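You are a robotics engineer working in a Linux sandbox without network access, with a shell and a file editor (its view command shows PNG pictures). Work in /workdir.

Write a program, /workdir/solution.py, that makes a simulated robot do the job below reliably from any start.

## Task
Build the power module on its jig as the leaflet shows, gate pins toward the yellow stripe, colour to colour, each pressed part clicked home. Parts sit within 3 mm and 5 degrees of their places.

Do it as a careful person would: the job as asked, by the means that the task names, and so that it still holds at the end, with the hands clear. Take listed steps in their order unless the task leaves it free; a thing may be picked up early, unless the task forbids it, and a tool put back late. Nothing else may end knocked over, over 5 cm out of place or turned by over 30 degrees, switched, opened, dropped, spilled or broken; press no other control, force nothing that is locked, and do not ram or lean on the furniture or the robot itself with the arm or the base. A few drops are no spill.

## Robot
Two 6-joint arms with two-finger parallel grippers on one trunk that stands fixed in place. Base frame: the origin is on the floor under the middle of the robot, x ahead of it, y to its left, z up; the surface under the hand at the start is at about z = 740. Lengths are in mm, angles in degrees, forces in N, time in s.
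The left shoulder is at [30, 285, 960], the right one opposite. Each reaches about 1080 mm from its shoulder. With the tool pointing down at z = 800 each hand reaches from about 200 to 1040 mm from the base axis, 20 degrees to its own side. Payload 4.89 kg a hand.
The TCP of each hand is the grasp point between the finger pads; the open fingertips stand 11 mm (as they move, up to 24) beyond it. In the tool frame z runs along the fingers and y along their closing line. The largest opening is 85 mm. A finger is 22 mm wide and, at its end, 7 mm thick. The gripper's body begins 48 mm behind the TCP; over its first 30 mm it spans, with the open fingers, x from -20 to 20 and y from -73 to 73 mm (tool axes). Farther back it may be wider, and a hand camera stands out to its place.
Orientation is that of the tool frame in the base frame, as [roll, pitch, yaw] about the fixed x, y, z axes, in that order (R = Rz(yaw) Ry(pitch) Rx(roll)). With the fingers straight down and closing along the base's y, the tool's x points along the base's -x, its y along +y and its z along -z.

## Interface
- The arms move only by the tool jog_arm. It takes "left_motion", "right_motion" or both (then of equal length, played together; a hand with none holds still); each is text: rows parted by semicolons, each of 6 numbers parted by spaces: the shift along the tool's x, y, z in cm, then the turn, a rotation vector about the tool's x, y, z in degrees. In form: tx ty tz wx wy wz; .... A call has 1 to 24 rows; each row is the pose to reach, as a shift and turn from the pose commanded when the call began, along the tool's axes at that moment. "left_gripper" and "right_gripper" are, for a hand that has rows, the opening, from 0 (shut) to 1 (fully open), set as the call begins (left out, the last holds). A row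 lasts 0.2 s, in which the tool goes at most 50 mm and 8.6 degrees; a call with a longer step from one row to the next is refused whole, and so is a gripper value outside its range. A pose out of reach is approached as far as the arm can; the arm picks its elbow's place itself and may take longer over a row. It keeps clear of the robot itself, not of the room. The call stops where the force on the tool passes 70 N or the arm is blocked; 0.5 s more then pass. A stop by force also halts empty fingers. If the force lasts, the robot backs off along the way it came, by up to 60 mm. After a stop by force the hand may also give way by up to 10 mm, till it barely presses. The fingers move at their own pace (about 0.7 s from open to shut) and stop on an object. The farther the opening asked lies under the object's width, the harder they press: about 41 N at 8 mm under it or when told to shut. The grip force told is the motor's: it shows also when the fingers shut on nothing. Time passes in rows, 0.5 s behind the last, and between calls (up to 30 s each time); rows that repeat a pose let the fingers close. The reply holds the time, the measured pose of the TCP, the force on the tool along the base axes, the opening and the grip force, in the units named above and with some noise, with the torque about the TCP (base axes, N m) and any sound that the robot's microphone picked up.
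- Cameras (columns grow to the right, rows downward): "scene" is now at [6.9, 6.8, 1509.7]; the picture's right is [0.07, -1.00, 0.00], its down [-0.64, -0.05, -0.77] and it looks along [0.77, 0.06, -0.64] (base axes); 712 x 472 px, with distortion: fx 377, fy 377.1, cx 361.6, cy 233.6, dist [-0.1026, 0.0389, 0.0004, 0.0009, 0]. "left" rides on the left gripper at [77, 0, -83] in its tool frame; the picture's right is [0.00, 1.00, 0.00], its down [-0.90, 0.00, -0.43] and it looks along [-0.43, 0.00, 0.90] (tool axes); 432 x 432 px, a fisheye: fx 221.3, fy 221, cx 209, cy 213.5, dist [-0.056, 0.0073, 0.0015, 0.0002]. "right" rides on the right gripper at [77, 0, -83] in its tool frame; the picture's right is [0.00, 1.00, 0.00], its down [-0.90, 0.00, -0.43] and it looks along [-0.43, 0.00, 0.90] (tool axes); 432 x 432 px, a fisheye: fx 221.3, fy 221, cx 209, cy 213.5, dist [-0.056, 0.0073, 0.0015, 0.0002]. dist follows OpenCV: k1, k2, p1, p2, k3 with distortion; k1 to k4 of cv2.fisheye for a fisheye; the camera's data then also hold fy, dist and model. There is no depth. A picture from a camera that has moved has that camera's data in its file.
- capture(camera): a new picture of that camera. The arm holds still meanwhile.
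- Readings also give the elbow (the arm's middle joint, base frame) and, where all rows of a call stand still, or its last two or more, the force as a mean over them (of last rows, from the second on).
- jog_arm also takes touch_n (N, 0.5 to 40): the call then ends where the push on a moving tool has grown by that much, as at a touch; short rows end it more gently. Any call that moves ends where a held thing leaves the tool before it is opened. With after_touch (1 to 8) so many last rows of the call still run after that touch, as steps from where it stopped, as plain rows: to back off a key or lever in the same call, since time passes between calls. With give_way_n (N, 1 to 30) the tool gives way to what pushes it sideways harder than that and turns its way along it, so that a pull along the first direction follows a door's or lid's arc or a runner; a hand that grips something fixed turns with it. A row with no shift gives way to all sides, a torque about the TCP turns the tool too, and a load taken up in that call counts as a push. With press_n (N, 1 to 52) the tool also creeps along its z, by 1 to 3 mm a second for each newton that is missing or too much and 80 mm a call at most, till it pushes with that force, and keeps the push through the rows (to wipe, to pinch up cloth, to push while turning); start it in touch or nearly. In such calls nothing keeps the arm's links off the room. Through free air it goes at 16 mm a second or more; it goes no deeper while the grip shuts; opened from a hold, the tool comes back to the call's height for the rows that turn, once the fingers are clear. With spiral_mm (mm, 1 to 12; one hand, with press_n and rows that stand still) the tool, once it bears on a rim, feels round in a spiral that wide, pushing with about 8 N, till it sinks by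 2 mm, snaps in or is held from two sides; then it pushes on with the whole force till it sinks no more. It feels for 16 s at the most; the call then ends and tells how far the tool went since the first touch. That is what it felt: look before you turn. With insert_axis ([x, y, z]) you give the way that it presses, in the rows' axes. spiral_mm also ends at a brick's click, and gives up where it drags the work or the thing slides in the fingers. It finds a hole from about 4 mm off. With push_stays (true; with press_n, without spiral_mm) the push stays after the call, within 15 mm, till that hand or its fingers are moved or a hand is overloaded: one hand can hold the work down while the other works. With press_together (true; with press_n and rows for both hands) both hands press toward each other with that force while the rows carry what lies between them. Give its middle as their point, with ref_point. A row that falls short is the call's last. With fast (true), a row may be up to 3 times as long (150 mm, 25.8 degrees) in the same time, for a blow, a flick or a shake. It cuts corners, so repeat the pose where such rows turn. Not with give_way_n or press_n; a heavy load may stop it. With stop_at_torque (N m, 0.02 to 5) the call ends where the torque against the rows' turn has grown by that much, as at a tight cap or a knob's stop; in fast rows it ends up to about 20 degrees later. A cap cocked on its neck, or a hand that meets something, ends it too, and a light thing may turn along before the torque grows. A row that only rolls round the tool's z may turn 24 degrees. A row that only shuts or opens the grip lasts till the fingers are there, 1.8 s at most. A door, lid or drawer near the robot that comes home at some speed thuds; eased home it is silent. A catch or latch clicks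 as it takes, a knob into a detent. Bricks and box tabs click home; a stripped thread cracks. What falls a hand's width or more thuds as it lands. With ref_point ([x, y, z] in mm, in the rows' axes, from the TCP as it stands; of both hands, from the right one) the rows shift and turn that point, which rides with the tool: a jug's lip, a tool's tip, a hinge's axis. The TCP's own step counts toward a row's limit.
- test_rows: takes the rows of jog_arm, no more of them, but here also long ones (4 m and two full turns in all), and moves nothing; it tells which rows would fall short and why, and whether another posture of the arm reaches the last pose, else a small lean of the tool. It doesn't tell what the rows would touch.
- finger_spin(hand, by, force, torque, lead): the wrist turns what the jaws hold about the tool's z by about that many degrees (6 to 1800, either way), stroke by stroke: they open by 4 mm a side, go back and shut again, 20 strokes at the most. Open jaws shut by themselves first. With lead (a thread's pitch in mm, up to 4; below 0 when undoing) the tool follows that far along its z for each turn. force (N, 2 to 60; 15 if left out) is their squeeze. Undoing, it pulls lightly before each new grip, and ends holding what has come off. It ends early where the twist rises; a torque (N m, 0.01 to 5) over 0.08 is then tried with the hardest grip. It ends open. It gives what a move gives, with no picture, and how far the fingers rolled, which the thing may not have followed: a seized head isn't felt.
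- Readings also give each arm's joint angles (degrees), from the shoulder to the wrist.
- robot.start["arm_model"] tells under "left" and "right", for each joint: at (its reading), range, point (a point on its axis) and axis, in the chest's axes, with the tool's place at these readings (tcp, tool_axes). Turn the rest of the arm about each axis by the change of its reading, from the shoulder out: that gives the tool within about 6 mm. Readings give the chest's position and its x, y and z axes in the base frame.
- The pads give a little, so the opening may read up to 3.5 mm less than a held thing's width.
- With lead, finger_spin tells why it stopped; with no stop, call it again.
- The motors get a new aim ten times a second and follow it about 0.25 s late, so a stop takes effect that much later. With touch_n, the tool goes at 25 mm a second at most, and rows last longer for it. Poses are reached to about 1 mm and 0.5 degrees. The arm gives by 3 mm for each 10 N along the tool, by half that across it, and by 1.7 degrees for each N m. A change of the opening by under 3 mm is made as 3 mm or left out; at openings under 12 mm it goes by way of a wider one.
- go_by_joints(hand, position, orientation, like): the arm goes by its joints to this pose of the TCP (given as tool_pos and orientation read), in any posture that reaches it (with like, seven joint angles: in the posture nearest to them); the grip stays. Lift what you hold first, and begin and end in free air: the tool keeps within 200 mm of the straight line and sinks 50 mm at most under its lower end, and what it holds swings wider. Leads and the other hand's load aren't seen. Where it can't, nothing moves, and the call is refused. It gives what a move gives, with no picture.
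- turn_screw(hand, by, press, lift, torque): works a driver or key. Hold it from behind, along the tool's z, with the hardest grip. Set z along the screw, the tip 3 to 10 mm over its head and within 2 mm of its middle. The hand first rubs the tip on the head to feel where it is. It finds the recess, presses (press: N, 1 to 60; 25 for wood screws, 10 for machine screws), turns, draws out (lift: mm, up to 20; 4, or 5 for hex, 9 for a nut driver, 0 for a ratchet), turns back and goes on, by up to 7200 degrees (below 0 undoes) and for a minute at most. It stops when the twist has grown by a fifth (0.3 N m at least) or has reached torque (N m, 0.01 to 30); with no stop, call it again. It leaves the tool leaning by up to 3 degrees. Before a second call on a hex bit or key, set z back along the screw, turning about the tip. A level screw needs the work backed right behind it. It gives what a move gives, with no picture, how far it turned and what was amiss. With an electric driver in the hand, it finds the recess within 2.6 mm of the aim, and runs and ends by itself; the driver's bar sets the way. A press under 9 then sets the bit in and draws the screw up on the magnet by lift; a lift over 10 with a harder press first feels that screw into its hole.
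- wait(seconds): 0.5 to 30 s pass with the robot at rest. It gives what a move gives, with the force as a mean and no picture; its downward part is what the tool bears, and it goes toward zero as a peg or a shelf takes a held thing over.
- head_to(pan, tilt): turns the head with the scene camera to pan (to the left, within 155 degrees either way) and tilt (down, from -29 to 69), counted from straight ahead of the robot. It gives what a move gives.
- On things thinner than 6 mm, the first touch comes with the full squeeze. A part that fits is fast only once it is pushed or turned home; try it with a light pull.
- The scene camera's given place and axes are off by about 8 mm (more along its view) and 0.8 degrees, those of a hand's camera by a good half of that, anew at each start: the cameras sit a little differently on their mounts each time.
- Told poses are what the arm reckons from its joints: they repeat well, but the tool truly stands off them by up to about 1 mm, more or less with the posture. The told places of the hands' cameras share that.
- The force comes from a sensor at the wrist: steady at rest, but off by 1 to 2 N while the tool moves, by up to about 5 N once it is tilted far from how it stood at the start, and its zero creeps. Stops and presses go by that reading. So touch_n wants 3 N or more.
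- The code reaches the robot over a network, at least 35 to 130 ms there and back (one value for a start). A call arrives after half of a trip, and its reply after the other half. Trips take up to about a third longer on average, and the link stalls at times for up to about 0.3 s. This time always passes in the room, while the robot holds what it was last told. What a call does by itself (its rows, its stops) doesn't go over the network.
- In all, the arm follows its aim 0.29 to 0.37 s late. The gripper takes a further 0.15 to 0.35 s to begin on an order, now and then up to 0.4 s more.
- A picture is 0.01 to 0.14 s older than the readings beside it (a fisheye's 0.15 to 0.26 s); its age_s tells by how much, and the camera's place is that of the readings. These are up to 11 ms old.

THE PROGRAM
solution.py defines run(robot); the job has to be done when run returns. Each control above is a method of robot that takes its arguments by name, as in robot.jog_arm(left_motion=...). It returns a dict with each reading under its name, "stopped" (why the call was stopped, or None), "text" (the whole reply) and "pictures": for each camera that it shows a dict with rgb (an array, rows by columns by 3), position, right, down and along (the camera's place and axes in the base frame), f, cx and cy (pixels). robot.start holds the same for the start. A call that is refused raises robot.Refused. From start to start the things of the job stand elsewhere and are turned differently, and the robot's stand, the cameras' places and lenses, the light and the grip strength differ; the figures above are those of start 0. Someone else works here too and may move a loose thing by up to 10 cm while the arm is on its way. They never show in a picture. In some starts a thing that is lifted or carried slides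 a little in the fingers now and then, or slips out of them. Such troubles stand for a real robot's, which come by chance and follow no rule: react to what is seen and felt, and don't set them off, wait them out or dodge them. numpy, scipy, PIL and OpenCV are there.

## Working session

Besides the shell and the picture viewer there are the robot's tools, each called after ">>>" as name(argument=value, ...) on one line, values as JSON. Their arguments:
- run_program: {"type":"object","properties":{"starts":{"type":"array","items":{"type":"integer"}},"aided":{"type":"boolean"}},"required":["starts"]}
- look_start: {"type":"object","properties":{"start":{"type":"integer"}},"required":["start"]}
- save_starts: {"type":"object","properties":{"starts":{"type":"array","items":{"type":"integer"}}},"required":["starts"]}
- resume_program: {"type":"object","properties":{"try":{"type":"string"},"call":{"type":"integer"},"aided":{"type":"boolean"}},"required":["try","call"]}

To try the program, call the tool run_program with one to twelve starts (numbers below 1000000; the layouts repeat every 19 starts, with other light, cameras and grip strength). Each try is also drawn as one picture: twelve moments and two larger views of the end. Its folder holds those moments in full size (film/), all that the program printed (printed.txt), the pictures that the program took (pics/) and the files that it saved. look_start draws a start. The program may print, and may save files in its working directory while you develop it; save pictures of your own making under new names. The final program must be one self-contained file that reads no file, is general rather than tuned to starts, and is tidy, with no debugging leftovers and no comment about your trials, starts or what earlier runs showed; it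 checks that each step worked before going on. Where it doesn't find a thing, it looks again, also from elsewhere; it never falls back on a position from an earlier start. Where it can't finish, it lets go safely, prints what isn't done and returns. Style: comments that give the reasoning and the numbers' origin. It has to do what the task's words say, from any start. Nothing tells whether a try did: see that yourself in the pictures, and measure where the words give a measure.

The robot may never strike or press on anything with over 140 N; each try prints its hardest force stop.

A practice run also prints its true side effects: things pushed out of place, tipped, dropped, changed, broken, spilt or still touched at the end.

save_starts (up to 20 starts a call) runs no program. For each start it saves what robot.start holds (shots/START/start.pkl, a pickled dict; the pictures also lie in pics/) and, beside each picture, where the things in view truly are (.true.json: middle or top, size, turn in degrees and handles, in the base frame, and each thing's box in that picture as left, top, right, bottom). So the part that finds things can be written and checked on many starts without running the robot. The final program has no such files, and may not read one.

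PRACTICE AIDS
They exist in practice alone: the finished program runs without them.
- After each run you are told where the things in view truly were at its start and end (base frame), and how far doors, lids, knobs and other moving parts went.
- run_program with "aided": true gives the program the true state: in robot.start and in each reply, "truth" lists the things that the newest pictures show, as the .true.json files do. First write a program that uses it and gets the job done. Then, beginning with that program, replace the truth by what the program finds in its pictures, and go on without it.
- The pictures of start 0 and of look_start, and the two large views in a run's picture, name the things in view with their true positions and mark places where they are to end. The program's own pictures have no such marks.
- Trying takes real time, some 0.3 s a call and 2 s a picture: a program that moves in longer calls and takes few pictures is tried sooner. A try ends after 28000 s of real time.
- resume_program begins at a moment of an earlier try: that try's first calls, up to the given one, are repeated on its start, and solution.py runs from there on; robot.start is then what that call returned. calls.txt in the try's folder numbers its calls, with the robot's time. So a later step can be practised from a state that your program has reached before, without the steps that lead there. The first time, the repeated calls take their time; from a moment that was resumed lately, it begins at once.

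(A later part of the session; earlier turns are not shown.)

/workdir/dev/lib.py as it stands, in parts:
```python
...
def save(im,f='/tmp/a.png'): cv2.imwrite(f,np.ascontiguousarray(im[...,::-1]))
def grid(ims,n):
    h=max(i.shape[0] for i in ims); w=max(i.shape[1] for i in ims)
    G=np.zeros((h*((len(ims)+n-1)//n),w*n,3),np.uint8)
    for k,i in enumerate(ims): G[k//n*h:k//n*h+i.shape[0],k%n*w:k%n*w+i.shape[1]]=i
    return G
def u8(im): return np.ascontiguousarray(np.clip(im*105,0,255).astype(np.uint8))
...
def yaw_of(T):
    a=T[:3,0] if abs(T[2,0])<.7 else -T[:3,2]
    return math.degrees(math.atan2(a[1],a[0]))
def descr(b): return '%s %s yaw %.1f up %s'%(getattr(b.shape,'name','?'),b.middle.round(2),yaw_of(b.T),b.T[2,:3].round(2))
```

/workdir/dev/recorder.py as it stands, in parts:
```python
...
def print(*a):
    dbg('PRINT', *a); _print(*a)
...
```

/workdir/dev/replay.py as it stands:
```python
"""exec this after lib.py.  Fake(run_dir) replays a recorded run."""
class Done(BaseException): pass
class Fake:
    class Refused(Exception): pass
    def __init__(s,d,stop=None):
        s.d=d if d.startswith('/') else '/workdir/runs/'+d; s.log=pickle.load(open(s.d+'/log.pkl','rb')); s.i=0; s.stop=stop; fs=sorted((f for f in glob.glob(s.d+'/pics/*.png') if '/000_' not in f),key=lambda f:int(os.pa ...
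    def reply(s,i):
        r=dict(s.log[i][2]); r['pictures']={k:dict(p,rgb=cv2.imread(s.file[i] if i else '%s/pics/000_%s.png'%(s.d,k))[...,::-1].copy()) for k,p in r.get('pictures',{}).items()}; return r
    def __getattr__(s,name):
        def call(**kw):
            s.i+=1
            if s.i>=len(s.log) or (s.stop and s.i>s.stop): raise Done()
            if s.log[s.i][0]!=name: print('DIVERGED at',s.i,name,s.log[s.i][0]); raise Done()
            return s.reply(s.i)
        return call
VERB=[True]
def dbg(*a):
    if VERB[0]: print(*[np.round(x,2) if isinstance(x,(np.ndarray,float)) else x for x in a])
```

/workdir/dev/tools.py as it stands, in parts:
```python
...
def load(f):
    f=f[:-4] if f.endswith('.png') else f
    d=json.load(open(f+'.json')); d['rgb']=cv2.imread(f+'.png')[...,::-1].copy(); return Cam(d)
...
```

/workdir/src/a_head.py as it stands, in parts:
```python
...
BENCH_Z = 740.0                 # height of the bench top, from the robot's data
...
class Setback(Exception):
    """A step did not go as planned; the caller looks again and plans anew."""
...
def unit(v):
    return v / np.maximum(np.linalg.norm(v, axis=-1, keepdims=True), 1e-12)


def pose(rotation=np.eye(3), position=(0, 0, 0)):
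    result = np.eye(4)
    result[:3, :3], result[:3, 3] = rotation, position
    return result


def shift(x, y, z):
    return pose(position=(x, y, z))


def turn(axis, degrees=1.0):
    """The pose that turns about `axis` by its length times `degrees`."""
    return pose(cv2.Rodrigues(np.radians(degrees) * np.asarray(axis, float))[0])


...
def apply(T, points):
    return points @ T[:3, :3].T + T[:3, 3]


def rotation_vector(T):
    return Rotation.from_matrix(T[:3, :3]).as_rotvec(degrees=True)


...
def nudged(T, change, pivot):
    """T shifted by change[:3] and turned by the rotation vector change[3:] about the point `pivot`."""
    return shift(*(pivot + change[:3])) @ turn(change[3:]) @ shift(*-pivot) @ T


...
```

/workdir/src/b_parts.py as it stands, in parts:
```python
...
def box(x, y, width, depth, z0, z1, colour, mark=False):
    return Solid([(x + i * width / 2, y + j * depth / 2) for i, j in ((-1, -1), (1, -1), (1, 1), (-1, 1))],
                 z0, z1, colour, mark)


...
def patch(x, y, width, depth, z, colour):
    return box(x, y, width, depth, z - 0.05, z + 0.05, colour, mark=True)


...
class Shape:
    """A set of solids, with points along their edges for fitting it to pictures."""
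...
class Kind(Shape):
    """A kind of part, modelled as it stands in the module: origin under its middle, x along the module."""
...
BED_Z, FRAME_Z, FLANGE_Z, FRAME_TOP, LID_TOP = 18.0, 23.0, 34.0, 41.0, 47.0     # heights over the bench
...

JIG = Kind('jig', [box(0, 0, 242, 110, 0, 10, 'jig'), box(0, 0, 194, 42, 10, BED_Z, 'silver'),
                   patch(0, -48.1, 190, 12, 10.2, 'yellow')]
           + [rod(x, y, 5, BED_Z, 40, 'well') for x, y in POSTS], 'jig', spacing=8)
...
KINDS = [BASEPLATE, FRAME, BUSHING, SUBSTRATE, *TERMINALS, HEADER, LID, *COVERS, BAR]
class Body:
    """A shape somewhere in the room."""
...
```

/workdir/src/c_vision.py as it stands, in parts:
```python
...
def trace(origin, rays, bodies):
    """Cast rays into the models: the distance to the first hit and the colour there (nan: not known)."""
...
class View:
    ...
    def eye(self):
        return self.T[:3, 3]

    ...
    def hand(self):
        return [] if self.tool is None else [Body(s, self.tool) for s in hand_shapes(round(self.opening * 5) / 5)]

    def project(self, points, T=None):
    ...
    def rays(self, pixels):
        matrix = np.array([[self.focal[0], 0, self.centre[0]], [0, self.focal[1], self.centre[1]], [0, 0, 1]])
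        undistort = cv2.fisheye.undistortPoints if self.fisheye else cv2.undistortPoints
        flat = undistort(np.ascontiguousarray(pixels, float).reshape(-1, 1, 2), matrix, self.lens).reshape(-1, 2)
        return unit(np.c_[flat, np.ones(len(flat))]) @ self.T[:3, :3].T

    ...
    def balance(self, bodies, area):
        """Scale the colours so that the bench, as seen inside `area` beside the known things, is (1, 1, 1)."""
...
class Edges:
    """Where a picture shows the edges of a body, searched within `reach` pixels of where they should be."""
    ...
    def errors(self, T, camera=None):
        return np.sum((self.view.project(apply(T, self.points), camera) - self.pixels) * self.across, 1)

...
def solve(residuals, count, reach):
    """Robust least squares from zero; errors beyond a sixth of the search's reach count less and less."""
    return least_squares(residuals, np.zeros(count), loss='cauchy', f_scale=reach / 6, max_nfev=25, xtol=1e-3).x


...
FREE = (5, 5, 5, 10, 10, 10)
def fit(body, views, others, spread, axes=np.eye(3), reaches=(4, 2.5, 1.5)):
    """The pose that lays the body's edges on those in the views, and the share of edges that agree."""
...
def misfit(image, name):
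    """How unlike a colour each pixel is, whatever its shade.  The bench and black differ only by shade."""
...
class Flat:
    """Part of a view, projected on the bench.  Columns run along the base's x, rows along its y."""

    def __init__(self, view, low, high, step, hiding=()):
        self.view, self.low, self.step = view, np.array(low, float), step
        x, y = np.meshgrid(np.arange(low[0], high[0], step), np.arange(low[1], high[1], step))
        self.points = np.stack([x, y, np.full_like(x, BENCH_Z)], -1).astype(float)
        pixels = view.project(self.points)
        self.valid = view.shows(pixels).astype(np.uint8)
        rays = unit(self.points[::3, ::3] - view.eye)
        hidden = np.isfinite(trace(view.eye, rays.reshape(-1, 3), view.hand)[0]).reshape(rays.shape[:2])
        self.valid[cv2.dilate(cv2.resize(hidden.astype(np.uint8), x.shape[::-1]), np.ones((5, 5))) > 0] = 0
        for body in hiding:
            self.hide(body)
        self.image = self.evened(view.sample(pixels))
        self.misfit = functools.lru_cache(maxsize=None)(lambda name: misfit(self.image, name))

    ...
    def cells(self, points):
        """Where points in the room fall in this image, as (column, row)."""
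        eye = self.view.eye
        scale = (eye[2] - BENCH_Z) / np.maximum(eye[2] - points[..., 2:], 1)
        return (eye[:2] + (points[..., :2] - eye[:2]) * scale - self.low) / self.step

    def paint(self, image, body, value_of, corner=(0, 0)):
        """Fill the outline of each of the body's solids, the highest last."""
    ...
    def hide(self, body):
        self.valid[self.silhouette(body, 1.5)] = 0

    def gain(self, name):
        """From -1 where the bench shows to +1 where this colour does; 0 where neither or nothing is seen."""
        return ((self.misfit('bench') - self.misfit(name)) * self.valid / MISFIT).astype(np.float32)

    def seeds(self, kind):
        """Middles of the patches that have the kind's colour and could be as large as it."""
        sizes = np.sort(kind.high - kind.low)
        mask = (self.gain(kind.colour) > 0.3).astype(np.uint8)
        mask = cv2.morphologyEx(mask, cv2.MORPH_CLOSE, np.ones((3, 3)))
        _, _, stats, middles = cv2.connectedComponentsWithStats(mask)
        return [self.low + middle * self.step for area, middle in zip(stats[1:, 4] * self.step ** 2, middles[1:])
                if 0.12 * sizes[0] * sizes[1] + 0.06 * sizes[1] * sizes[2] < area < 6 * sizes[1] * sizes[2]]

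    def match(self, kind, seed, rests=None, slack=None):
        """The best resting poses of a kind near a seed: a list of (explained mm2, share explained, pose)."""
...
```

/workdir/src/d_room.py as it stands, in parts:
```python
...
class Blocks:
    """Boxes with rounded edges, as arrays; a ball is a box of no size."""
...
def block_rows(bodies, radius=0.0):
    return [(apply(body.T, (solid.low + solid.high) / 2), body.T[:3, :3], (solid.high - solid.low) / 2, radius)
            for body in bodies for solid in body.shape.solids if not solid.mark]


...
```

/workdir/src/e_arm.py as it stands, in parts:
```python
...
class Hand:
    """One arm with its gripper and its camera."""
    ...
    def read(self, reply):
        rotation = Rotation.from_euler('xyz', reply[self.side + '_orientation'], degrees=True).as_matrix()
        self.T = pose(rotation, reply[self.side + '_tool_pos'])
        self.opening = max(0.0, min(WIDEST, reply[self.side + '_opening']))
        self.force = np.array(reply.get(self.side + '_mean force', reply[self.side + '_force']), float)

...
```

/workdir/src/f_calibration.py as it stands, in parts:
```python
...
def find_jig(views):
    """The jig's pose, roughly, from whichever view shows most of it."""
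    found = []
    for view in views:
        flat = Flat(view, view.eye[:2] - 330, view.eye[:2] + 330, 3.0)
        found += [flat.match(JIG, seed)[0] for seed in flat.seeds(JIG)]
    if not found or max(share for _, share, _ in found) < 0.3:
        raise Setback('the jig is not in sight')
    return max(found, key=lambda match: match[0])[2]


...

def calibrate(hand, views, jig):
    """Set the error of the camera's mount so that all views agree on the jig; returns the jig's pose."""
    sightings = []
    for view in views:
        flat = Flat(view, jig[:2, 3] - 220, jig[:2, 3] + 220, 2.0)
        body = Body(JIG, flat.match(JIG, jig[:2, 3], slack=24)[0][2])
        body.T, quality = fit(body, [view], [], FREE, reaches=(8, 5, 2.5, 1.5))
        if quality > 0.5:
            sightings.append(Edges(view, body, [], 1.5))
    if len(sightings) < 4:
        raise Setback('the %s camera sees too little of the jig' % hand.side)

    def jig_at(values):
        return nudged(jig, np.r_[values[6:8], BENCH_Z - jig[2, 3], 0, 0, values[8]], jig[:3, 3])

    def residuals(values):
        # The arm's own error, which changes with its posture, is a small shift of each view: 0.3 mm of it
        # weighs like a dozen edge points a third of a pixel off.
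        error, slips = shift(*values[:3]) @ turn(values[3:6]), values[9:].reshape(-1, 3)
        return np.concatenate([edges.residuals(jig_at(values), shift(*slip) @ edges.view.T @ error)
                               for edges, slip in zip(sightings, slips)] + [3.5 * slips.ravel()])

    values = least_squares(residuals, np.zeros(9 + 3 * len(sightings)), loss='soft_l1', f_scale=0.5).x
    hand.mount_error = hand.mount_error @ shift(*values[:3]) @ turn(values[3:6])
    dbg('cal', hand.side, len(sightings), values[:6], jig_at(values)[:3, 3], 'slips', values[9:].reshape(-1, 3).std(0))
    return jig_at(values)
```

View /tmp/a.png

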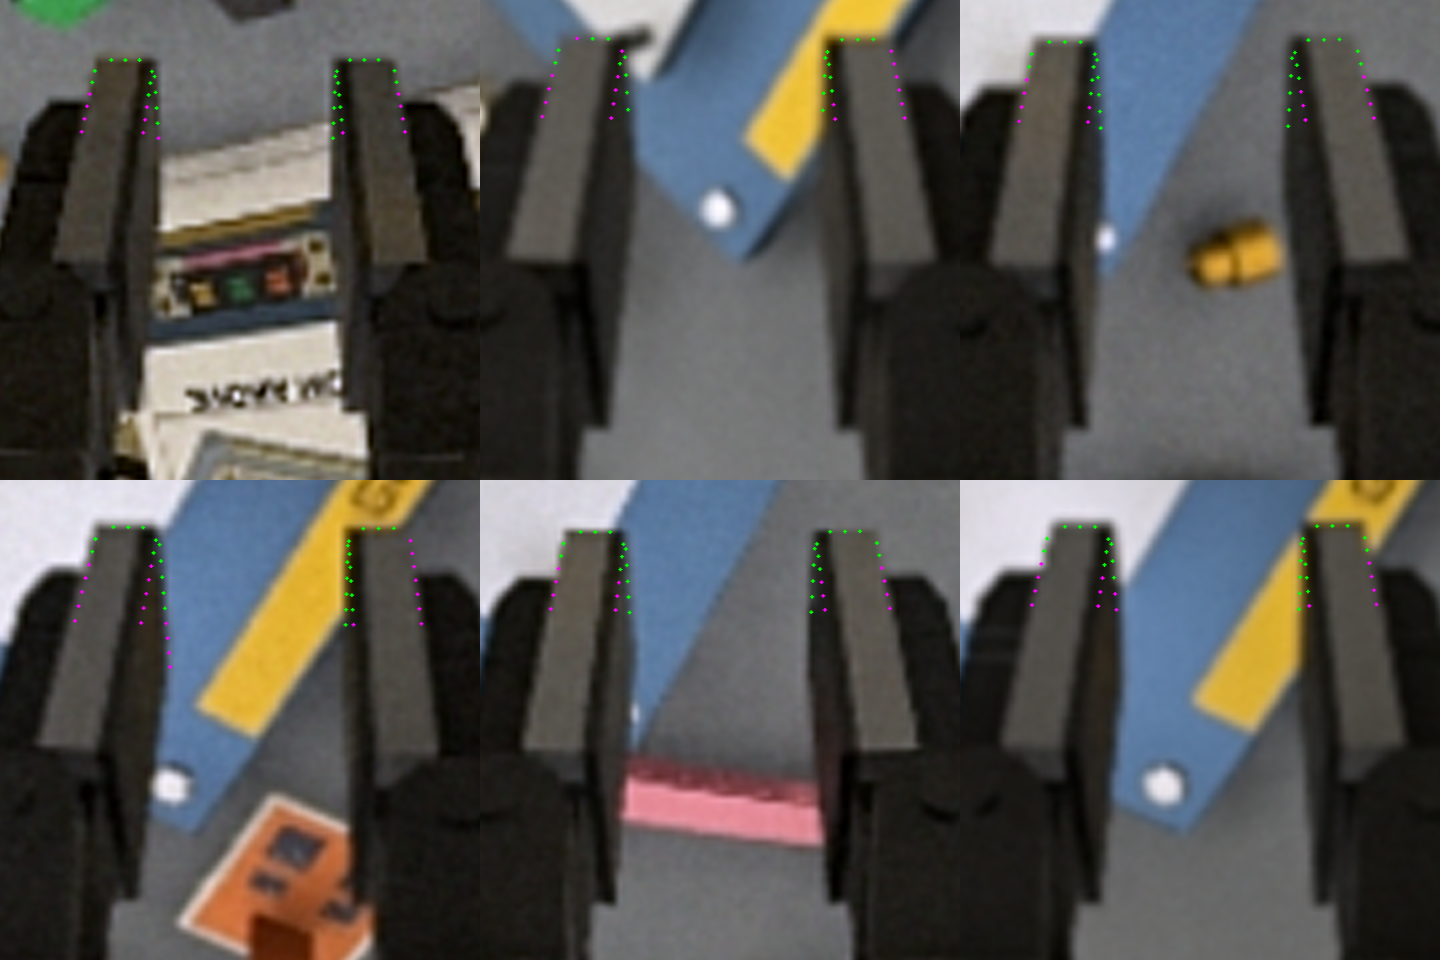

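```bash
cd /workdir; python - <<'E'
s=open('src/f_calibration.py').read()
s=s[:s.index("def calibrate(")]+'''def calibrate(hand, views, jig):
    """Set the error of the camera's mount so that all views agree on the jig; returns the jig's pose."""
    sightings = []
    for view in views:
        flat = Flat(view, jig[:2, 3] - 220, jig[:2, 3] + 220, 2.0)
        body = Body(JIG, flat.match(JIG, jig[:2, 3], slack=24)[0][2])
        body.T, quality = fit(body, [view], [], FREE, reaches=(8, 5, 2.5, 1.5))
        if quality > 0.5:
            sightings.append(Edges(view, body, [], 1.5))
    if len(sightings) < 4:
        raise Setback('the %s camera sees too little of the jig' % hand.side)

    def unpacked(values):
        placed = nudged(jig, np.r_[values[6:8], BENCH_Z - jig[2, 3], 0, 0, values[8]], jig[:3, 3])
        return shift(*values[:3]) @ turn(values[3:6]), placed, values[9:].reshape(-1, 3)

    def residuals(values):
        # The arm's own error, which changes with its posture, is a small shift of each view: 0.3 mm of it
        # weighs like a dozen edge points a third of a pixel off.
        error, placed, slips = unpacked(values)
        return np.concatenate([edges.residuals(placed, shift(*slip) @ edges.view.T @ error)
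                               for edges, slip in zip(sightings, slips)] + [3.5 * slips.ravel()])

    for reach in (4, 2.5, None):        # a view that went astray by itself is drawn back by the others
        values = least_squares(residuals, np.zeros(9 + 3 * len(sightings)), loss='soft_l1', f_scale=0.5, xtol=1e-3).x
        error, jig, slips = unpacked(values)
        hand.mount_error = hand.mount_error @ error
        for view in views:
            view.T = view.T @ error
        if reach:
            sightings = [Edges(view, Body(JIG, jig), [], reach) for view in views]
    dbg('cal', hand.side, hand.mount_error[:3, 3], rotation_vector(hand.mount_error), jig[:3, 3], 'slips', slips.std(0))
    return jig

'''
open('src/f_calibration.py','w').write(s)
E
cat > /tmp/t6.py <<'E'
exec(open('dev/lib.py').read()); exec(open('dev/replay.py').read())
AREA=((630, -520), (1000, 620))
ims=[]; ALL=[]
for n in (0,3,17):
    D=pickle.load(open('runs/009_start%d/survey.pkl'%n,'rb')); R=Fake('009_start%d'%n)
    for side in('left','right'):
        h=Hand(R,side); h.mount,_=D['hands'][side]
        vs=[h.view(*s).balance([Body(JIG,D['jig'])],AREA) for sd,s in D['cal'] if sd==side]
        t=time.time(); J=calibrate(h,vs,shift(4,4,0)@D['jig']); D['hands'][side]=(h.mount,h.mount_error)
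        es=[Edges(v,v.hand[0],[Body(JIG,J)],2.5) for v in vs]
        def res(x): return np.concatenate([e.residuals(e.view.tool@shift(x[0],x[1],0)) for e in es])
        print('   pads',solve(res,2,2),yaw_of(J),time.time()-t)
        for v in vs:
            T,q=fit(Body(JIG,J),[v],[],(5,5,5,0,0,0)); e=Edges(v,Body(JIG,T),[],2); 
            # error as mm outward
            ALL.append(np.c_[e.points,e.errors(T),e.weights,np.sum((v.project(apply(T,e.points+[.1,0,0]))-v.project(apply(T,e.points)))*e.across,1)*10,np.sum((v.project(apply(T,e.points+[0,.1,0]))-v.project(apply(T,e.points)))*e.across,1)*10,np.sum((v.project(apply(T,e.points+[0,0,.1]))-v.project(apply(T,e.points)))*e.across,1)*10])
    pickle.dump(D,open('runs/009_start%d/survey.pkl'%n,'wb'))
A=np.vstack(ALL)
for ax in(0,1):
  for c in np.unique(A[:,ax].round(1)):
    for z in np.unique(A[:,2].round(0)):
        m=(A[:,ax].round(1)==c)&(A[:,2].round(0)==z)
        if len(np.unique(A[m,1-ax].round(1)))>=4 and (m&(A[:,4]>0)).sum()>30 and abs(c) in(121,97,95,55,21,54.1,42.1):
            k=m&(A[:,4]>0); mm=-A[k,3]/A[k,5+ax]
            print('xy'[ax],c,'z',z,'found %.2f'%(k.sum()/m.sum()),'off %.2f sd %.2f'%(np.median(mm),1.48*np.median(abs(mm-np.median(mm)))),'lsq(xy,z)',np.linalg.lstsq(A[k][:,[5+ax,7]],-A[k,3],rcond=None)[0])
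E
python /tmp/t6.py
```

```text
cal left [  2.62  -1.56 -10.02] [-0.07 -0.03  0.06] [819.63 -50.41 740.  ] slips [0.2  0.15 0.15]
   pads [ 0.17 -0.01] -90.25933138552995 4.761983156204224
cal right [0.97 2.43 3.74] [ 0.08  0.29 -0.17] [819.84 -50.01 740.  ] slips [0.18 0.12 0.25]
   pads [ 0.25 -0.  ] -89.9015263235731 5.220183372497559
cal left [-1.11  0.61  1.9 ] [-0.07  0.08  0.34] [820.1   50.05 740.  ] slips [0.18 0.12 0.08]
   pads [ 0.46 -0.04] -89.97577285635163 6.5944647789001465
cal right [ 4.75 -4.11 -0.74] [ 0.39 -0.33  0.04] [820.32  49.08 740.  ] slips [0.37 0.15 0.15]
   pads [ 0.29 -0.15] -90.19664027855752 6.401045799255371
cal left [ 0.52 -3.14 -4.07] [0.05 0.22 0.17] [819.55  49.29 740.  ] slips [0.26 0.14 0.25]
   pads [ 0.22 -0.01] -89.93675749185506 6.173450469970703
cal right [ 2.08 -1.56 -0.12] [-0.3   0.01  0.4 ] [819.96  49.84 740.  ] slips [0.17 0.09 0.08]
   pads [0.54 0.13] -89.957573338779 6.543807029724121
x -121.0 z 10.0 found 0.85 off 0.05 sd 0.38 lsq(xy,z) [-0.36 -0.65]
x -97.0 z 18.0 found 0.93 off 0.36 sd 0.24 lsq(xy,z) [ 0.07 -0.72]
x 97.0 z 18.0 found 0.94 off -0.42 sd 0.34 lsq(xy,z) [-0.34 -0.43]
x 121.0 z 10.0 found 0.58 off -0.26 sd 0.46 lsq(xy,z) [ 0.18 -0.97]
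y -55.0 z 0.0 found 0.98 off -0.25 sd 0.13 lsq(xy,z) [-0.25 -0.02]
y -55.0 z 10.0 found 0.92 off -0.17 sd 0.19 lsq(xy,z) [-0.18  0.13]
y -54.1 z 10.0 found 0.99 off -0.16 sd 0.18 lsq(xy,z) [-0.15  0.26]
y -42.1 z 10.0 found 1.00 off 0.47 sd 0.25 lsq(xy,z) [0.47 0.38]
y -21.0 z 10.0 found 0.32 off 0.15 sd 0.13 lsq(xy,z) [0.08 0.71]
y -21.0 z 18.0 found 0.99 off 0.19 sd 0.13 lsq(xy,z) [ 0.2  -0.02]
y 21.0 z 10.0 found 0.39 off -0.11 sd 0.14 lsq(xy,z) [-0.01  0.79]
y 21.0 z 18.0 found 1.00 off -0.20 sd 0.14 lsq(xy,z) [-0.25  0.1 ]
y 55.0 z 0.0 found 1.00 off 0.23 sd 0.24 lsq(xy,z) [1.78 9.38]
y 55.0 z 10.0 found 0.95 off 0.04 sd 0.26 lsq(xy,z) [ 0.28 -0.44]
```

```bash
cd /workdir; python - <<'E'
s=open('src/b_parts.py').read()
s=s.replace("""JIG = Kind('jig', [box(0, 0, 242, 110, 0, 10, 'jig'), box(0, 0, 194, 42, 10, BED_Z, 'silver'),
                   patch(0, -48.1, 190, 12, 10.2, 'yellow')]""","""JIG = Kind('jig', [box(0, 0, 242, 110.2, 0, 10, 'jig'), box(0, 0, 193.6, 41.7, 10, BED_Z, 'silver'),
                   patch(0, -47.9, 190, 12.4, 10.2, 'yellow')]""")
open('src/b_parts.py','w').write(s)
E
cat > dev/sv.py <<'E'
exec(open('/workdir/dev/lib.py').read()); exec(open('/workdir/dev/replay.py').read())
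AREA=((630, -520), (1000, 620))
def survey_views(d):
    D=pickle.load(open('/workdir/runs/%s/survey.pkl'%d,'rb')); R=Fake(d); H={}
    for side in('left','right'):
        H[side]=h=Hand(R,side); h.mount,h.mount_error=D['hands'][side]
    return D,H,[H[sd].view(*s).balance([Body(JIG,D['jig'])],AREA) for sd,s in D['shots']]
def truth(n):
    th={}
    for f in glob.glob('/workdir/shots/%d/pics/*.true.json'%(n%19)):
        for t in json.load(open(f))['things']: th[t['name'],tuple(t['centre'])]=t
    return list(th.values())
def show(flat_image): return u8(flat_image).transpose(1,0,2)[::-1,::-1].copy()
E
cat > /tmp/t7.py <<'E'
exec(open('dev/sv.py').read())
D,H,vs=survey_views('009_start17'); ims=[]
for v in vs:
    f=Flat(v,v.eye[:2]-230,v.eye[:2]+230,1.2); ims.append(show(f.image*(0.4+0.6*f.valid[...,None])))
save(grid([ims[i] for i in (3,4,5,8,9,2,1,0,7,6)],5))
E
python /tmp/t7.py
```

```text
(no output)
```

View /tmp/a.png

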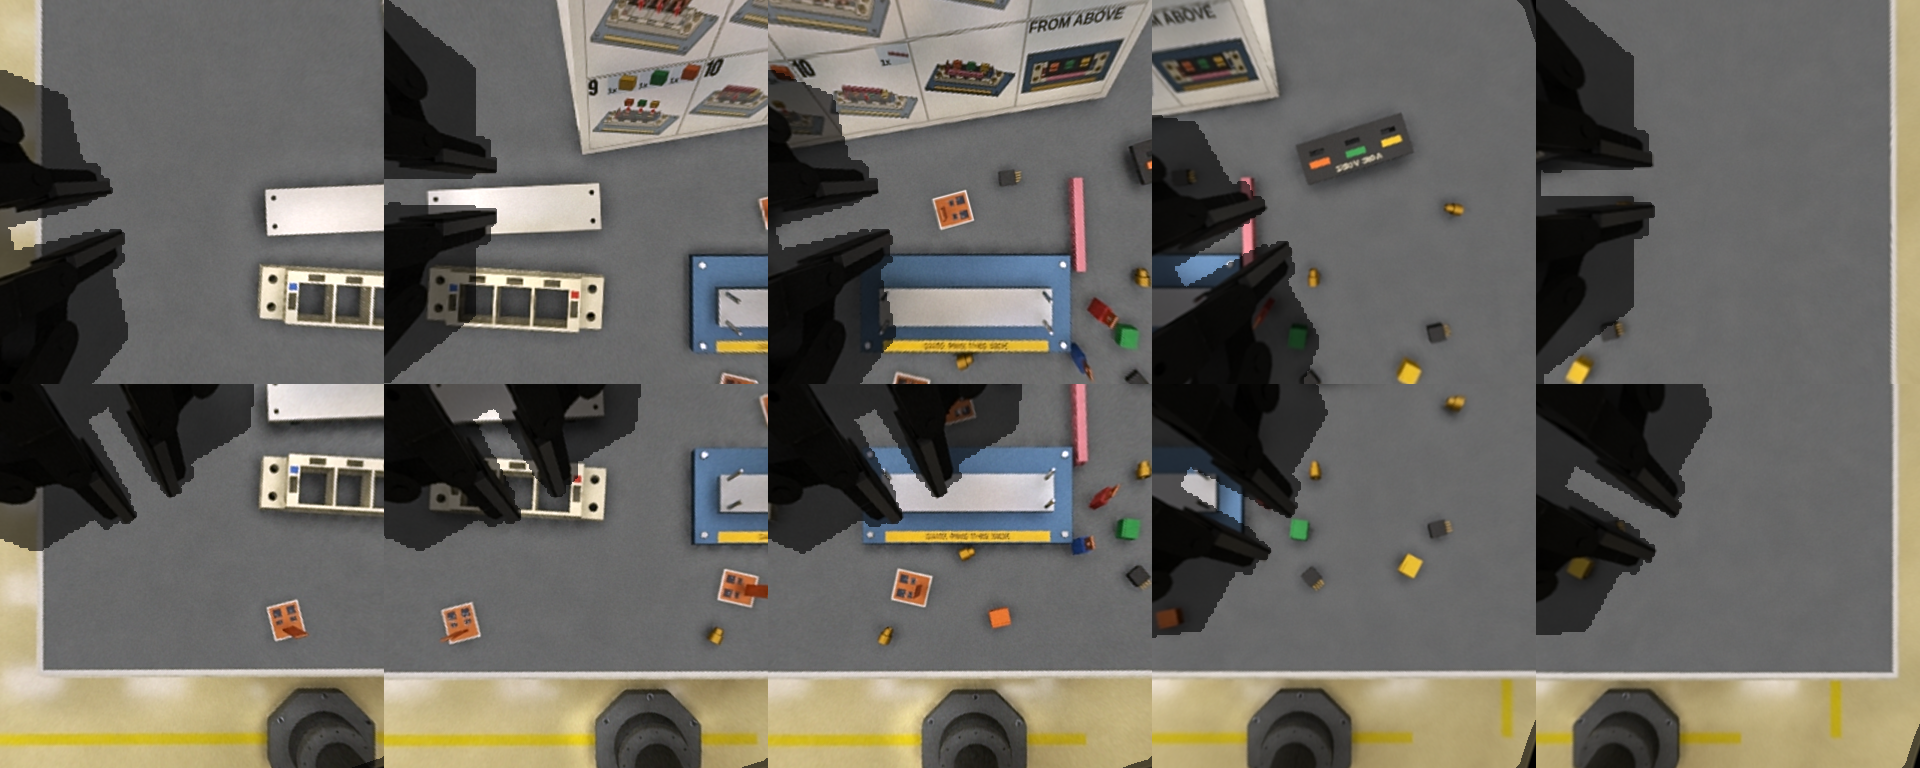

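```bash
cd /workdir; python - <<'E'
s=open('src/c_vision.py').read()
s=s.replace('''    def __init__(self, view, low, high, step, hiding=()):
        self.view, self.low, self.step = view, np.array(low, float), step
        x, y = np.meshgrid(np.arange(low[0], high[0], step), np.arange(low[1], high[1], step))
''','''    def __init__(self, view, middle, reach, step, hiding=()):
        self.view, self.low, self.step = view, np.array(middle[:2], float) - reach, step
        x, y = np.meshgrid(*(low + np.arange(0, 2 * reach, step) for low in self.low))
''')
s=s.replace('''        rays = unit(self.points[::3, ::3] - view.eye)
        hidden = np.isfinite(trace(view.eye, rays.reshape(-1, 3), view.hand)[0]).reshape(rays.shape[:2])
        self.valid[cv2.dilate(cv2.resize(hidden.astype(np.uint8), x.shape[::-1]), np.ones((5, 5))) > 0] = 0
''','''        rays = unit(self.points[1::3, 1::3] - view.eye)
        hidden = np.isfinite(trace(view.eye, rays.reshape(-1, 3), view.hand)[0]).reshape(rays.shape[:2])
        self.valid[cv2.dilate(cv2.resize(hidden.astype(np.uint8), x.shape[::-1]), np.ones((5, 5))) > 0] = 0
''')
s=s.replace('''    def seeds(self, kind):''','''    def presence(self, body):
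        """How much of a body's outline is in sight, and how far that shows its colours (-1 to 1)."""
        names = sorted({solid.colour for solid in body.shape.solids})
        labels = np.zeros_like(self.valid)
        self.paint(labels, body, lambda solid: names.index(solid.colour) + 1)
        seen = np.count_nonzero(labels * self.valid)
        whole = cv2.contourArea(cv2.convexHull(self.cells(apply(body.T, body.shape.corners)).astype(np.float32)))
        if not seen:
            return 0.0, 0.0
        return seen / whole, sum(self.gain(name)[labels == i + 1].sum() for i, name in enumerate(names)) / seen

    def seeds(self, kind):''')
open('src/c_vision.py','w').write(s)
s=open('src/f_calibration.py').read()
s=s.replace("Flat(view, view.eye[:2] - 330, view.eye[:2] + 330, 3.0)","Flat(view, view.eye, 330, 3.0)").replace("Flat(view, jig[:2, 3] - 220, jig[:2, 3] + 220, 2.0)","Flat(view, jig[:3, 3], 220, 2.0)")
open('src/f_calibration.py','w').write(s)
E
cat > src/g_scene.py <<'E'
# ---------------------------------------------------------------------------------------------- the bench

def plain_block(T, length, width, height):
    return Body(Shape([box(0, 0, length, width, 0, height, None)], spacing=1e4), T)


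def easel_block(x, y, yaw, width):
    """The leaflet on its stand, from the middle of its lower edge.  It leans back by 28 degrees; 24 are assumed."""
    return plain_block(shift(x, y, BENCH_Z) @ turn(Z, yaw) @ turn(Y, 24) @ shift(20, 0, 0), 40, width, 360)


def overlap(a, b):
    """Whether the middle of either body lies over the other."""
    return any(cv2.pointPolygonTest(cv2.convexHull(apply(p.T, p.shape.corners)[:, :2].astype(np.float32)),
                                    tuple(q.middle[:2]), True) > -2 for p, q in ((a, b), (b, a)))


class Scene:
    """What is known to stand on the bench."""

    def __init__(self):
        # Until they are seen, the bench and the leaflet are taken to bound the strip that the arms can work in.
        self.outline = np.array([(630, -520), (1000, -520), (1000, 620), (630, 620)], np.float32)
        self.easel = easel_block(1000, 0, 0, 1600)
        self.module = []            # the jig and the parts seated on it
        self.loose = []             # parts that are still to be fitted
        self.props = []             # the blocks that the flat parts lay on
        self.strays = []            # whatever else was seen

    @property
    def bodies(self):
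        return self.module + self.loose + self.props

    def obstacles(self, without=None):
        return Blocks(block_rows([b for b in self.bodies + self.strays + [self.easel] if b is not without]))

    def missing(self, kind):
        return kind.count - sum(body.shape is kind for body in self.module + self.loose)

    def inside(self, point):
        """How far a point lies inside the bench's outline."""
        return cv2.pointPolygonTest(self.outline, tuple(map(float, point[:2])), True)

    def balanced(self, view, held=()):
        return view.balance(self.bodies + [self.easel, *held], (self.outline.min(0), self.outline.max(0)))

    def flat(self, view, middle, reach, step, hiding=()):
        """A flattened view of the bench alone, without the module and the furniture."""
        flat = Flat(view, middle, reach, step, [self.easel, *self.module, *self.props, *hiding])
        on_bench = np.zeros_like(flat.valid)
        cv2.fillConvexPoly(on_bench, np.round((self.outline - flat.low) / step).astype(np.int32), 1)
        flat.valid *= on_bench
        return flat

    def chart(self, views):
        """Find the bench's outline and the leaflet from where the views show bare bench."""
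        step, middle, reach = 4.0, np.array([900.0, 0.0]), 900
        seen = bare = False
        for view in views:
            flat = Flat(view, middle, reach, step)
            near = (flat.valid > 0) & (np.linalg.norm(flat.points[..., :2] - view.eye[:2], axis=-1) < 270)
            seen = seen | near
            bare = bare | (near & (cv2.erode((flat.misfit('bench') < 2).astype(np.uint8), np.ones((3, 3))) > 0))
        _, labels, stats, _ = cv2.connectedComponentsWithStats(bare.astype(np.uint8), connectivity=4)
        bench = flat.points[labels == 1 + stats[1:, 4].argmax(), :2]
        self.outline = cv2.convexHull(cv2.boxPoints(cv2.minAreaRect(bench.astype(np.float32))))[:, 0] \
            + np.float32(0)
        # The leaflet is what is left beyond the jig when all that is narrower than 70 mm has been rubbed out.
        covered = seen & ~bare & (flat.points[..., 0] > self.module[0].middle[0] + 70) \
            & (flat.points[..., 1] > bench[:, 1].min() + 20) & (flat.points[..., 1] < bench[:, 1].max() - 20)
        covered = cv2.morphologyEx(covered.astype(np.uint8), cv2.MORPH_OPEN, np.ones((17, 17)))
        count, labels, stats, _ = cv2.connectedComponentsWithStats(covered)
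        if count > 1:
            leaflet = labels == 1 + stats[1:, 4].argmax()
            rows = np.flatnonzero(leaflet.any(1))
            y, x = flat.points[rows, 0, 1], flat.points[0, leaflet[rows].argmax(1), 0] + step
            slope = np.median((x[25:] - x[:-25]) / (y[25:] - y[:-25])) if len(y) > 25 else 0.0
            offset = np.median(x - slope * y)
            ends = y[np.abs(x - slope * y - offset) < 14][[0, -1]]
            self.easel = easel_block(offset + slope * ends.mean(), ends.mean(), -math.degrees(math.atan(slope)),
                                     np.ptp(ends) + 30)

    def recognise(self, views, middles, reach, held=()):
        """Add the missing parts that the views show around their middles, the large ones first."""
        for large in (True, False):
            kinds = [kind for kind in KINDS if (kind.radius > 50) == large and self.missing(kind) > len(
                [body for body in held if body.shape is kind])]
            flats = [self.flat(view, middle, reach + 90 * large, (view.eye[2] - BENCH_Z) / 230 * (1 + large),
                               [*self.loose, *held]) for view, middle in zip(views, middles)] if kinds else []
            for kind in kinds:
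                seeds = [(flat, seed) for flat in flats for seed in flat.seeds(kind)]
                candidates = []
                for flat, seed in sorted(seeds, key=lambda pair: np.linalg.norm(pair[1] - pair[0].view.eye[:2])):
                    if not any(share > 0.6 and np.linalg.norm(flat.cells(body.middle) * flat.step + flat.low - seed)
                               < kind.radius for share, body in candidates):
                        _, share, T = flat.match(kind, seed)[0]
                        candidates.append((share, Body(kind, T)))
                for share, body in sorted(candidates, key=lambda pair: -pair[0]):
                    dbg('cand', kind.name, share, body.middle)
                    if share > 0.3 and self.missing(kind) > 0 and not any(overlap(body, b) for b in self.loose):
                        self.loose.append(body)
                        for flat in flats:
                            flat.hide(body)

E
cat > /tmp/t7.py <<'E'
exec(open('dev/sv.py').read())
for n in (0,3,17):
    D,H,vs=survey_views('009_start%d'%n); sc=Scene(); sc.module=[Body(JIG,D['jig'])]; t=time.time()
    sc.chart(vs); print(sc.outline.round().tolist(),sc.easel.middle,yaw_of(sc.easel.T),sc.easel.shape.high,time.time()-t)
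    log=[]; dbg=lambda *a: log.append(a)
    sc.recognise(vs,[v.eye for v in vs],200); print('t',time.time()-t,'missing',[k.name for k in KINDS if sc.missing(k)])
    for k in KINDS: print(k.name,[round(a[2],2) for a in log if a[1]==k.name],end='; ')
    print()
    for t in truth(n):
        b=min(sc.loose,key=lambda b:np.linalg.norm(b.middle-t['centre'])); e=np.linalg.norm(b.middle-t['centre']); dy=(yaw_of(b.T)-t['yaw']+180)%360-180
        if e>2 or abs(dy)>5: print('  ',t['name'],t['centre'],t['yaw'],descr(b))
E
python /tmp/t7.py
```

```text
[[616.0, -704.0], [1216.0, -704.0], [1216.0, 632.0], [616.0, 632.0]] [1111.48 -136.    896.3 ] 0.0 [ 20. 127. 360.] 0.9344336986541748
t 21.02823042869568 missing []
baseplate [np.float64(0.8), np.float64(0.71), np.float64(0.48), np.float64(0.27), np.float64(0.09), np.float64(0.09), np.float64(0.06), np.float64(0.05), np.float64(0.0), np.float64(-0.03)]; frame [np.float64(0.54), np.float64(0.54), np.float64(0.18), np.float64(0.17), np.float64(0.14), np.float64(0.06), np.float64(-0.0), np.float64(-0.01), np.float64(-0.05)]; bushing [np.float64(0.77), np.float64(0.76), np.float64(0.76), np.float64(0.75), np.float64(0.75), np.float64(0.6), np.float64(0.25), np.float64(0.25), np.float64(0.24), np.float64(0.23), np.float64(0.23), np.float64(0.22), np.float64(0.2), np.float64(0.17), np.float64(0.06)]; substrate [np.float64(0.61), np.float64(0.54), np.float64(0.52), np.float64(0.5), np.float64(0.14), np.float64(0.13), np.float64(-0.3), np.float64(-0.36)]; red terminal [np.float64(0.51), np.float64(0.43), np.float64(0.31), np.float64(0.11)]; blue terminal [np.float64(0.47)]; header [np.float64(0.69), np.float64(0.66), np.float64(0.6), np.float64(0.45), np.float64(0.36), np.float64(0.36), np.float64(0.35), np.float64(0.34), np.float64(0.29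), np.float64(0.29), np.float64(0.28), np.float64(0.24), np.float64(0.22), np.float64(0.22), np.float64(0.1), np.float64(0.09), np.float64(0.08), np.float64(0.06), np.float64(0.03), np.float64(-0.01), np.float64(-0.03)]; lid [np.float64(0.54), np.float64(0.53), np.float64(0.31), np.float64(0.15), np.float64(0.1), np.float64(0.02), np.float64(-0.01), np.float64(-0.5)]; orange cover [np.float64(0.83), np.float64(0.36), np.float64(0.21), np.float64(0.11), np.float64(0.09), np.float64(0.08)]; green cover [np.float64(0.83), np.float64(0.36)]; yellow cover [np.float64(0.83), np.float64(0.41), np.float64(0.07)]; shorting bar [np.float64(0.9), np.float64(0.2), np.float64(0.14), np.float64(0.14), np.float64(0.13), np.float64(0.13), np.float64(0.13), np.float64(0.11), np.float64(0.1), np.float64(0.1), np.float64(0.1), np.float64(0.09), np.float64(0.09), np.float64(0.08), np.float64(0.08), np.float64(0.08), np.float64(0.07), np.float64(0.06), np.float64(0.06), np.float64(0.04), np.float64(0.04), np.float64(0.04), np.float64(0.03), np.float64(0.03), np.float64(0.03), np.float64(0.03), np.float64(0.02), np.float64(0.0), np.float64(0.0), np.float64(0.0), np.float64(0.0), np.float64(-0.0), np.float64(-0.0), np.float64(-0.03), np.float64(-0.04), np.float64(-0.09), np.float64(-0.1), np.float64(-0.12), np.float64(-0.15), np.float64(-0.2), np.float64(-0.2), np.float64(-0.21), np.float64(-0.21), np.float64(-0.24), np.float64(-0.28), np.float64(-0.31), np.float64(-0.36), np.float64(-0.37), np.float64(-0.42), np.float64(-0.5), np.float64(-0.5), np.float64(-0.57), np.float64(-0.6)]; 
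   module baseplate [913.0, 289.0, 754.0] -87.0 baseplate [912.88 288.04 754.5 ] yaw 92.5 up [0. 0. 1.]
   red supply terminal [788.0, -199.0, 759.0] -103.0 red terminal [ 787.99 -199.37  759.  ] yaw 80.0 up [0. 0. 1.]
   blue supply terminal [698.0, -300.0, 759.0] -75.0 blue terminal [ 697.89 -299.7   759.  ] yaw 110.0 up [0. 0. 1.]
   module lid [890.0, -351.0, 755.0] -126.0 lid [ 890.71 -347.91  755.  ] yaw -125.0 up [0. 0. 1.]
   orange lug cover [690.0, -240.0, 745.0] -156.0 orange cover [ 689.34 -240.    745.5 ] yaw 25.0 up [0. 1. 0.]
[[620.0, -632.0], [1220.0, -632.0], [1220.0, 732.0], [620.0, 732.0]] [1119.17 -116.34  896.3 ] 2.29061004263853 [ 20. 131. 360.] 0.8308405876159668
t 19.07081151008606 missing ['blue terminal']
baseplate [np.float64(0.65), np.float64(0.63), np.float64(0.42), np.float64(0.26), np.float64(0.13), np.float64(0.11), np.float64(0.09), np.float64(0.08), np.float64(0.05), np.float64(0.03)]; frame [np.float64(0.62), np.float64(0.16), np.float64(0.14), np.float64(0.11), np.float64(0.06), np.float64(-0.01)]; bushing [np.float64(0.74), np.float64(0.74), np.float64(0.71), np.float64(0.71), np.float64(0.6), np.float64(0.47), np.float64(0.46), np.float64(0.28), np.float64(0.24), np.float64(0.24), np.float64(0.24), np.float64(0.24), np.float64(0.23), np.float64(0.22), np.float64(0.21), np.float64(0.19), np.float64(0.16), np.float64(0.11), np.float64(0.09), np.float64(0.02)]; substrate [np.float64(0.5), np.float64(0.48), np.float64(0.44), np.float64(0.43), np.float64(0.41), np.float64(0.4), np.float64(0.11), np.float64(-0.32), np.float64(-0.34)]; red terminal [np.float64(0.5), np.float64(0.48), np.float64(0.24)]; blue terminal [np.float64(0.24), np.float64(0.11)]; header [np.float64(0.66), np.float64(0.61), np.float64(0.57), np.float64(0.37), np.float64(0.37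), np.float64(0.28), np.float64(0.2), np.float64(0.18), np.float64(0.15), np.float64(0.14), np.float64(0.14), np.float64(0.12), np.float64(0.11), np.float64(0.1), np.float64(0.08), np.float64(0.07), np.float64(0.06), np.float64(0.06), np.float64(0.06), np.float64(0.05), np.float64(0.04), np.float64(-0.0)]; lid [np.float64(0.51), np.float64(0.46), np.float64(0.41), np.float64(0.36), np.float64(-0.32), np.float64(-0.47), np.float64(-0.52)]; orange cover [np.float64(0.84), np.float64(0.34), np.float64(0.13), np.float64(0.12), np.float64(0.1), np.float64(0.1)]; green cover [np.float64(0.81), np.float64(0.25)]; yellow cover [np.float64(0.79), np.float64(0.22), np.float64(0.19)]; shorting bar [np.float64(0.83), np.float64(0.21), np.float64(0.2), np.float64(0.2), np.float64(0.18), np.float64(0.15), np.float64(0.13), np.float64(0.12), np.float64(0.12), np.float64(0.12), np.float64(0.12), np.float64(0.12), np.float64(0.11), np.float64(0.11), np.float64(0.11), np.float64(0.1), np.float64(0.09), np.float64(0.07), np.float64(0.07), np.float64(0.06), np.float64(0.06), np.float64(0.06), np.float64(0.05), np.float64(0.03), np.float64(0.0), np.float64(0.0), np.float64(0.0), np.float64(0.0), np.float64(0.0), np.float64(-0.01), np.float64(-0.01), np.float64(-0.01), np.float64(-0.02), np.float64(-0.03), np.float64(-0.08), np.float64(-0.09), np.float64(-0.09), np.float64(-0.14), np.float64(-0.14), np.float64(-0.18), np.float64(-0.22), np.float64(-0.3), np.float64(-0.32), np.float64(-0.33), np.float64(-0.34), np.float64(-0.4), np.float64(-0.41), np.float64(-0.42), np.float64(-0.46), np.float64(-0.62)]; 
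   module baseplate [917.0, 354.0, 754.0] -89.0 baseplate [915.36 351.54 742.5 ] yaw 90.0 up [0. 0. 1.]
   corner bushing [624.0, 215.0, 747.0] 168.0 substrate [735.42 181.16 758.5 ] yaw 0.0 up [0. 0. 1.]
   gate pin header [964.0, -62.0, 743.0] 175.0 header [963.44 -59.81 743.5 ] yaw 175.0 up [0. 1. 0.]
   red supply terminal [861.0, -119.0, 759.0] -128.0 red terminal [ 861.08 -119.52  759.  ] yaw 50.0 up [0. 0. 1.]
   blue supply terminal [887.0, -150.0, 759.0] -92.0 red terminal [ 861.08 -119.52  759.  ] yaw 50.0 up [0. 0. 1.]
   module lid [943.0, -193.0, 755.0] -97.0 lid [ 941.56 -194.55  755.  ] yaw -97.5 up [0. 0. 1.]
[[616.0, -632.0], [1216.0, -632.0], [1216.0, 732.0], [616.0, 732.0]] [1140.28    4.68  896.3 ] 7.969610394321362 [ 20. 115. 360.] 0.7504582405090332
t 21.02437686920166 missing []
baseplate [np.float64(0.63), np.float64(0.51), np.float64(0.42), np.float64(0.29), np.float64(0.18), np.float64(0.17), np.float64(0.15), np.float64(0.12), np.float64(0.1), np.float64(0.07), np.float64(-0.03)]; frame [np.float64(0.48), np.float64(0.48), np.float64(0.42), np.float64(0.16), np.float64(0.12), np.float64(0.1), np.float64(0.1), np.float64(0.09), np.float64(0.02), np.float64(0.01)]; bushing [np.float64(0.79), np.float64(0.74), np.float64(0.71), np.float64(0.69), np.float64(0.69), np.float64(0.6), np.float64(0.26), np.float64(0.25), np.float64(0.25), np.float64(0.24), np.float64(0.23), np.float64(0.21), np.float64(0.19), np.float64(0.18), np.float64(0.15), np.float64(0.11), np.float64(0.1), np.float64(0.08), np.float64(0.06)]; substrate [np.float64(0.56), np.float64(0.55), np.float64(0.48), np.float64(0.45), np.float64(0.26), np.float64(0.11), np.float64(0.1), np.float64(-0.32), np.float64(-0.33), np.float64(-0.43)]; red terminal [np.float64(0.64), np.float64(0.18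)]; blue terminal [np.float64(0.52), np.float64(0.3)]; header [np.float64(0.68), np.float64(0.67), np.float64(0.66), np.float64(0.26), np.float64(0.26), np.float64(0.21), np.float64(0.19), np.float64(0.19), np.float64(0.16), np.float64(0.14), np.float64(0.13), np.float64(0.13), np.float64(0.12), np.float64(0.12), np.float64(0.11), np.float64(0.11), np.float64(0.09), np.float64(0.08), np.float64(0.08), np.float64(0.08), np.float64(0.08), np.float64(0.06), np.float64(0.06), np.float64(0.06), np.float64(0.05), np.float64(0.02), np.float64(0.01)]; lid [np.float64(0.62), np.float64(0.1), np.float64(-0.52), np.float64(-0.63), np.float64(-0.7)]; orange cover [np.float64(0.84), np.float64(0.33), np.float64(0.21), np.float64(0.12), np.float64(0.04)]; green cover [np.float64(0.84), np.float64(0.34)]; yellow cover [np.float64(0.84), np.float64(0.3), np.float64(0.07)]; shorting bar [np.float64(0.81), np.float64(0.29), np.float64(0.2), np.float64(0.19), np.float64(0.19), np.float64(0.14), np.float64(0.14), np.float64(0.13), np.float64(0.12), np.float64(0.12), np.float64(0.12), np.float64(0.11), np.float64(0.1), np.float64(0.1), np.float64(0.1), np.float64(0.08), np.float64(0.07), np.float64(0.07), np.float64(0.07), np.float64(0.07), np.float64(0.07), np.float64(0.07), np.float64(0.06), np.float64(0.05), np.float64(0.03), np.float64(0.02), np.float64(0.0), np.float64(-0.05), np.float64(-0.08), np.float64(-0.08), np.float64(-0.09), np.float64(-0.11), np.float64(-0.13), np.float64(-0.13), np.float64(-0.14), np.float64(-0.18), np.float64(-0.19), np.float64(-0.22), np.float64(-0.25), np.float64(-0.25), np.float64(-0.28), np.float64(-0.31), np.float64(-0.37), np.float64(-0.38), np.float64(-0.39), np.float64(-0.4), np.float64(-0.59), np.float64(-0.67)]; 
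   module baseplate [930.0, 376.0, 754.0] -88.0 baseplate [929.09 376.25 754.5 ] yaw 92.5 up [0. 0. 1.]
   corner bushing [753.0, 50.0, 747.0] -160.0 bushing [752.91  50.01 746.9 ] yaw -165.0 up [0. 1. 0.]
   red supply terminal [814.0, -103.0, 759.0] -121.0 red terminal [ 814.79 -103.45  759.  ] yaw 55.0 up [0. 0. 1.]
   blue supply terminal [760.0, -79.0, 759.0] -79.0 blue terminal [760.56 -79.1  759.  ] yaw 100.0 up [0. 0. 1.]
   module lid [998.0, -205.0, 755.0] -73.0 lid [ 995.29 -204.39  755.  ] yaw -72.5 up [0. 0. 1.]
   orange lug cover [678.0, 13.0, 745.0] -78.0 orange cover [677.3   11.51 745.5 ] yaw 105.0 up [0. 1. 0.]
```

```bash
cd /workdir; cat > /tmp/t8.py <<'E'
exec(open('dev/sv.py').read())
D,H,vs=survey_views('009_start3'); sc=Scene(); sc.module=[Body(JIG,D['jig'])]
ims=[]
for i in (7,8):
    f=Flat(vs[i],(880,-130),70,.5)
    ims+=[show(f.image*(.5+.5*f.valid[...,None]))]+[show(np.dstack([f.gain(c)+1]*3)) for c in ('blue','red','black','pink')]
f=Flat(vs[5],(1000,0),250,1.8); ims+=[show(f.image),show(np.dstack([f.misfit('bench')<2]*3)*2.)]
f=Flat(vs[8],(1000,-100),250,1.8); ims+=[show(f.image),show(np.dstack([f.misfit('bench')<2]*3)*2.)]
f=Flat(vs[1],(660,215),70,.5); ims+=[show(f.image)]
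save(grid(ims,5))
f=Flat(vs[8],(887,-150),12,3); print(f.image[2:6,2:6].reshape(-1,3))
E
python /tmp/t8.py | tail -16 | tr '\n' ' '
```

```text
[[0.92 0.9  0.93]  [0.85 0.87 0.86]  [0.87 0.85 0.87]  [0.84 0.84 0.85]  [0.57 0.62 0.77]  [0.57 0.58 0.71]  [0.5  0.56 0.7 ]  [0.51 0.54 0.71]  [0.35 0.48 0.8 ]  [0.35 0.48 0.77]  [0.45 0.57 0.91]  [0.41 0.53 0.91]  [0.68 0.58 0.8 ]  [0.61 0.59 0.83]  [0.58 0.65 0.97]  [0.65 0.78 1.23]] 
```

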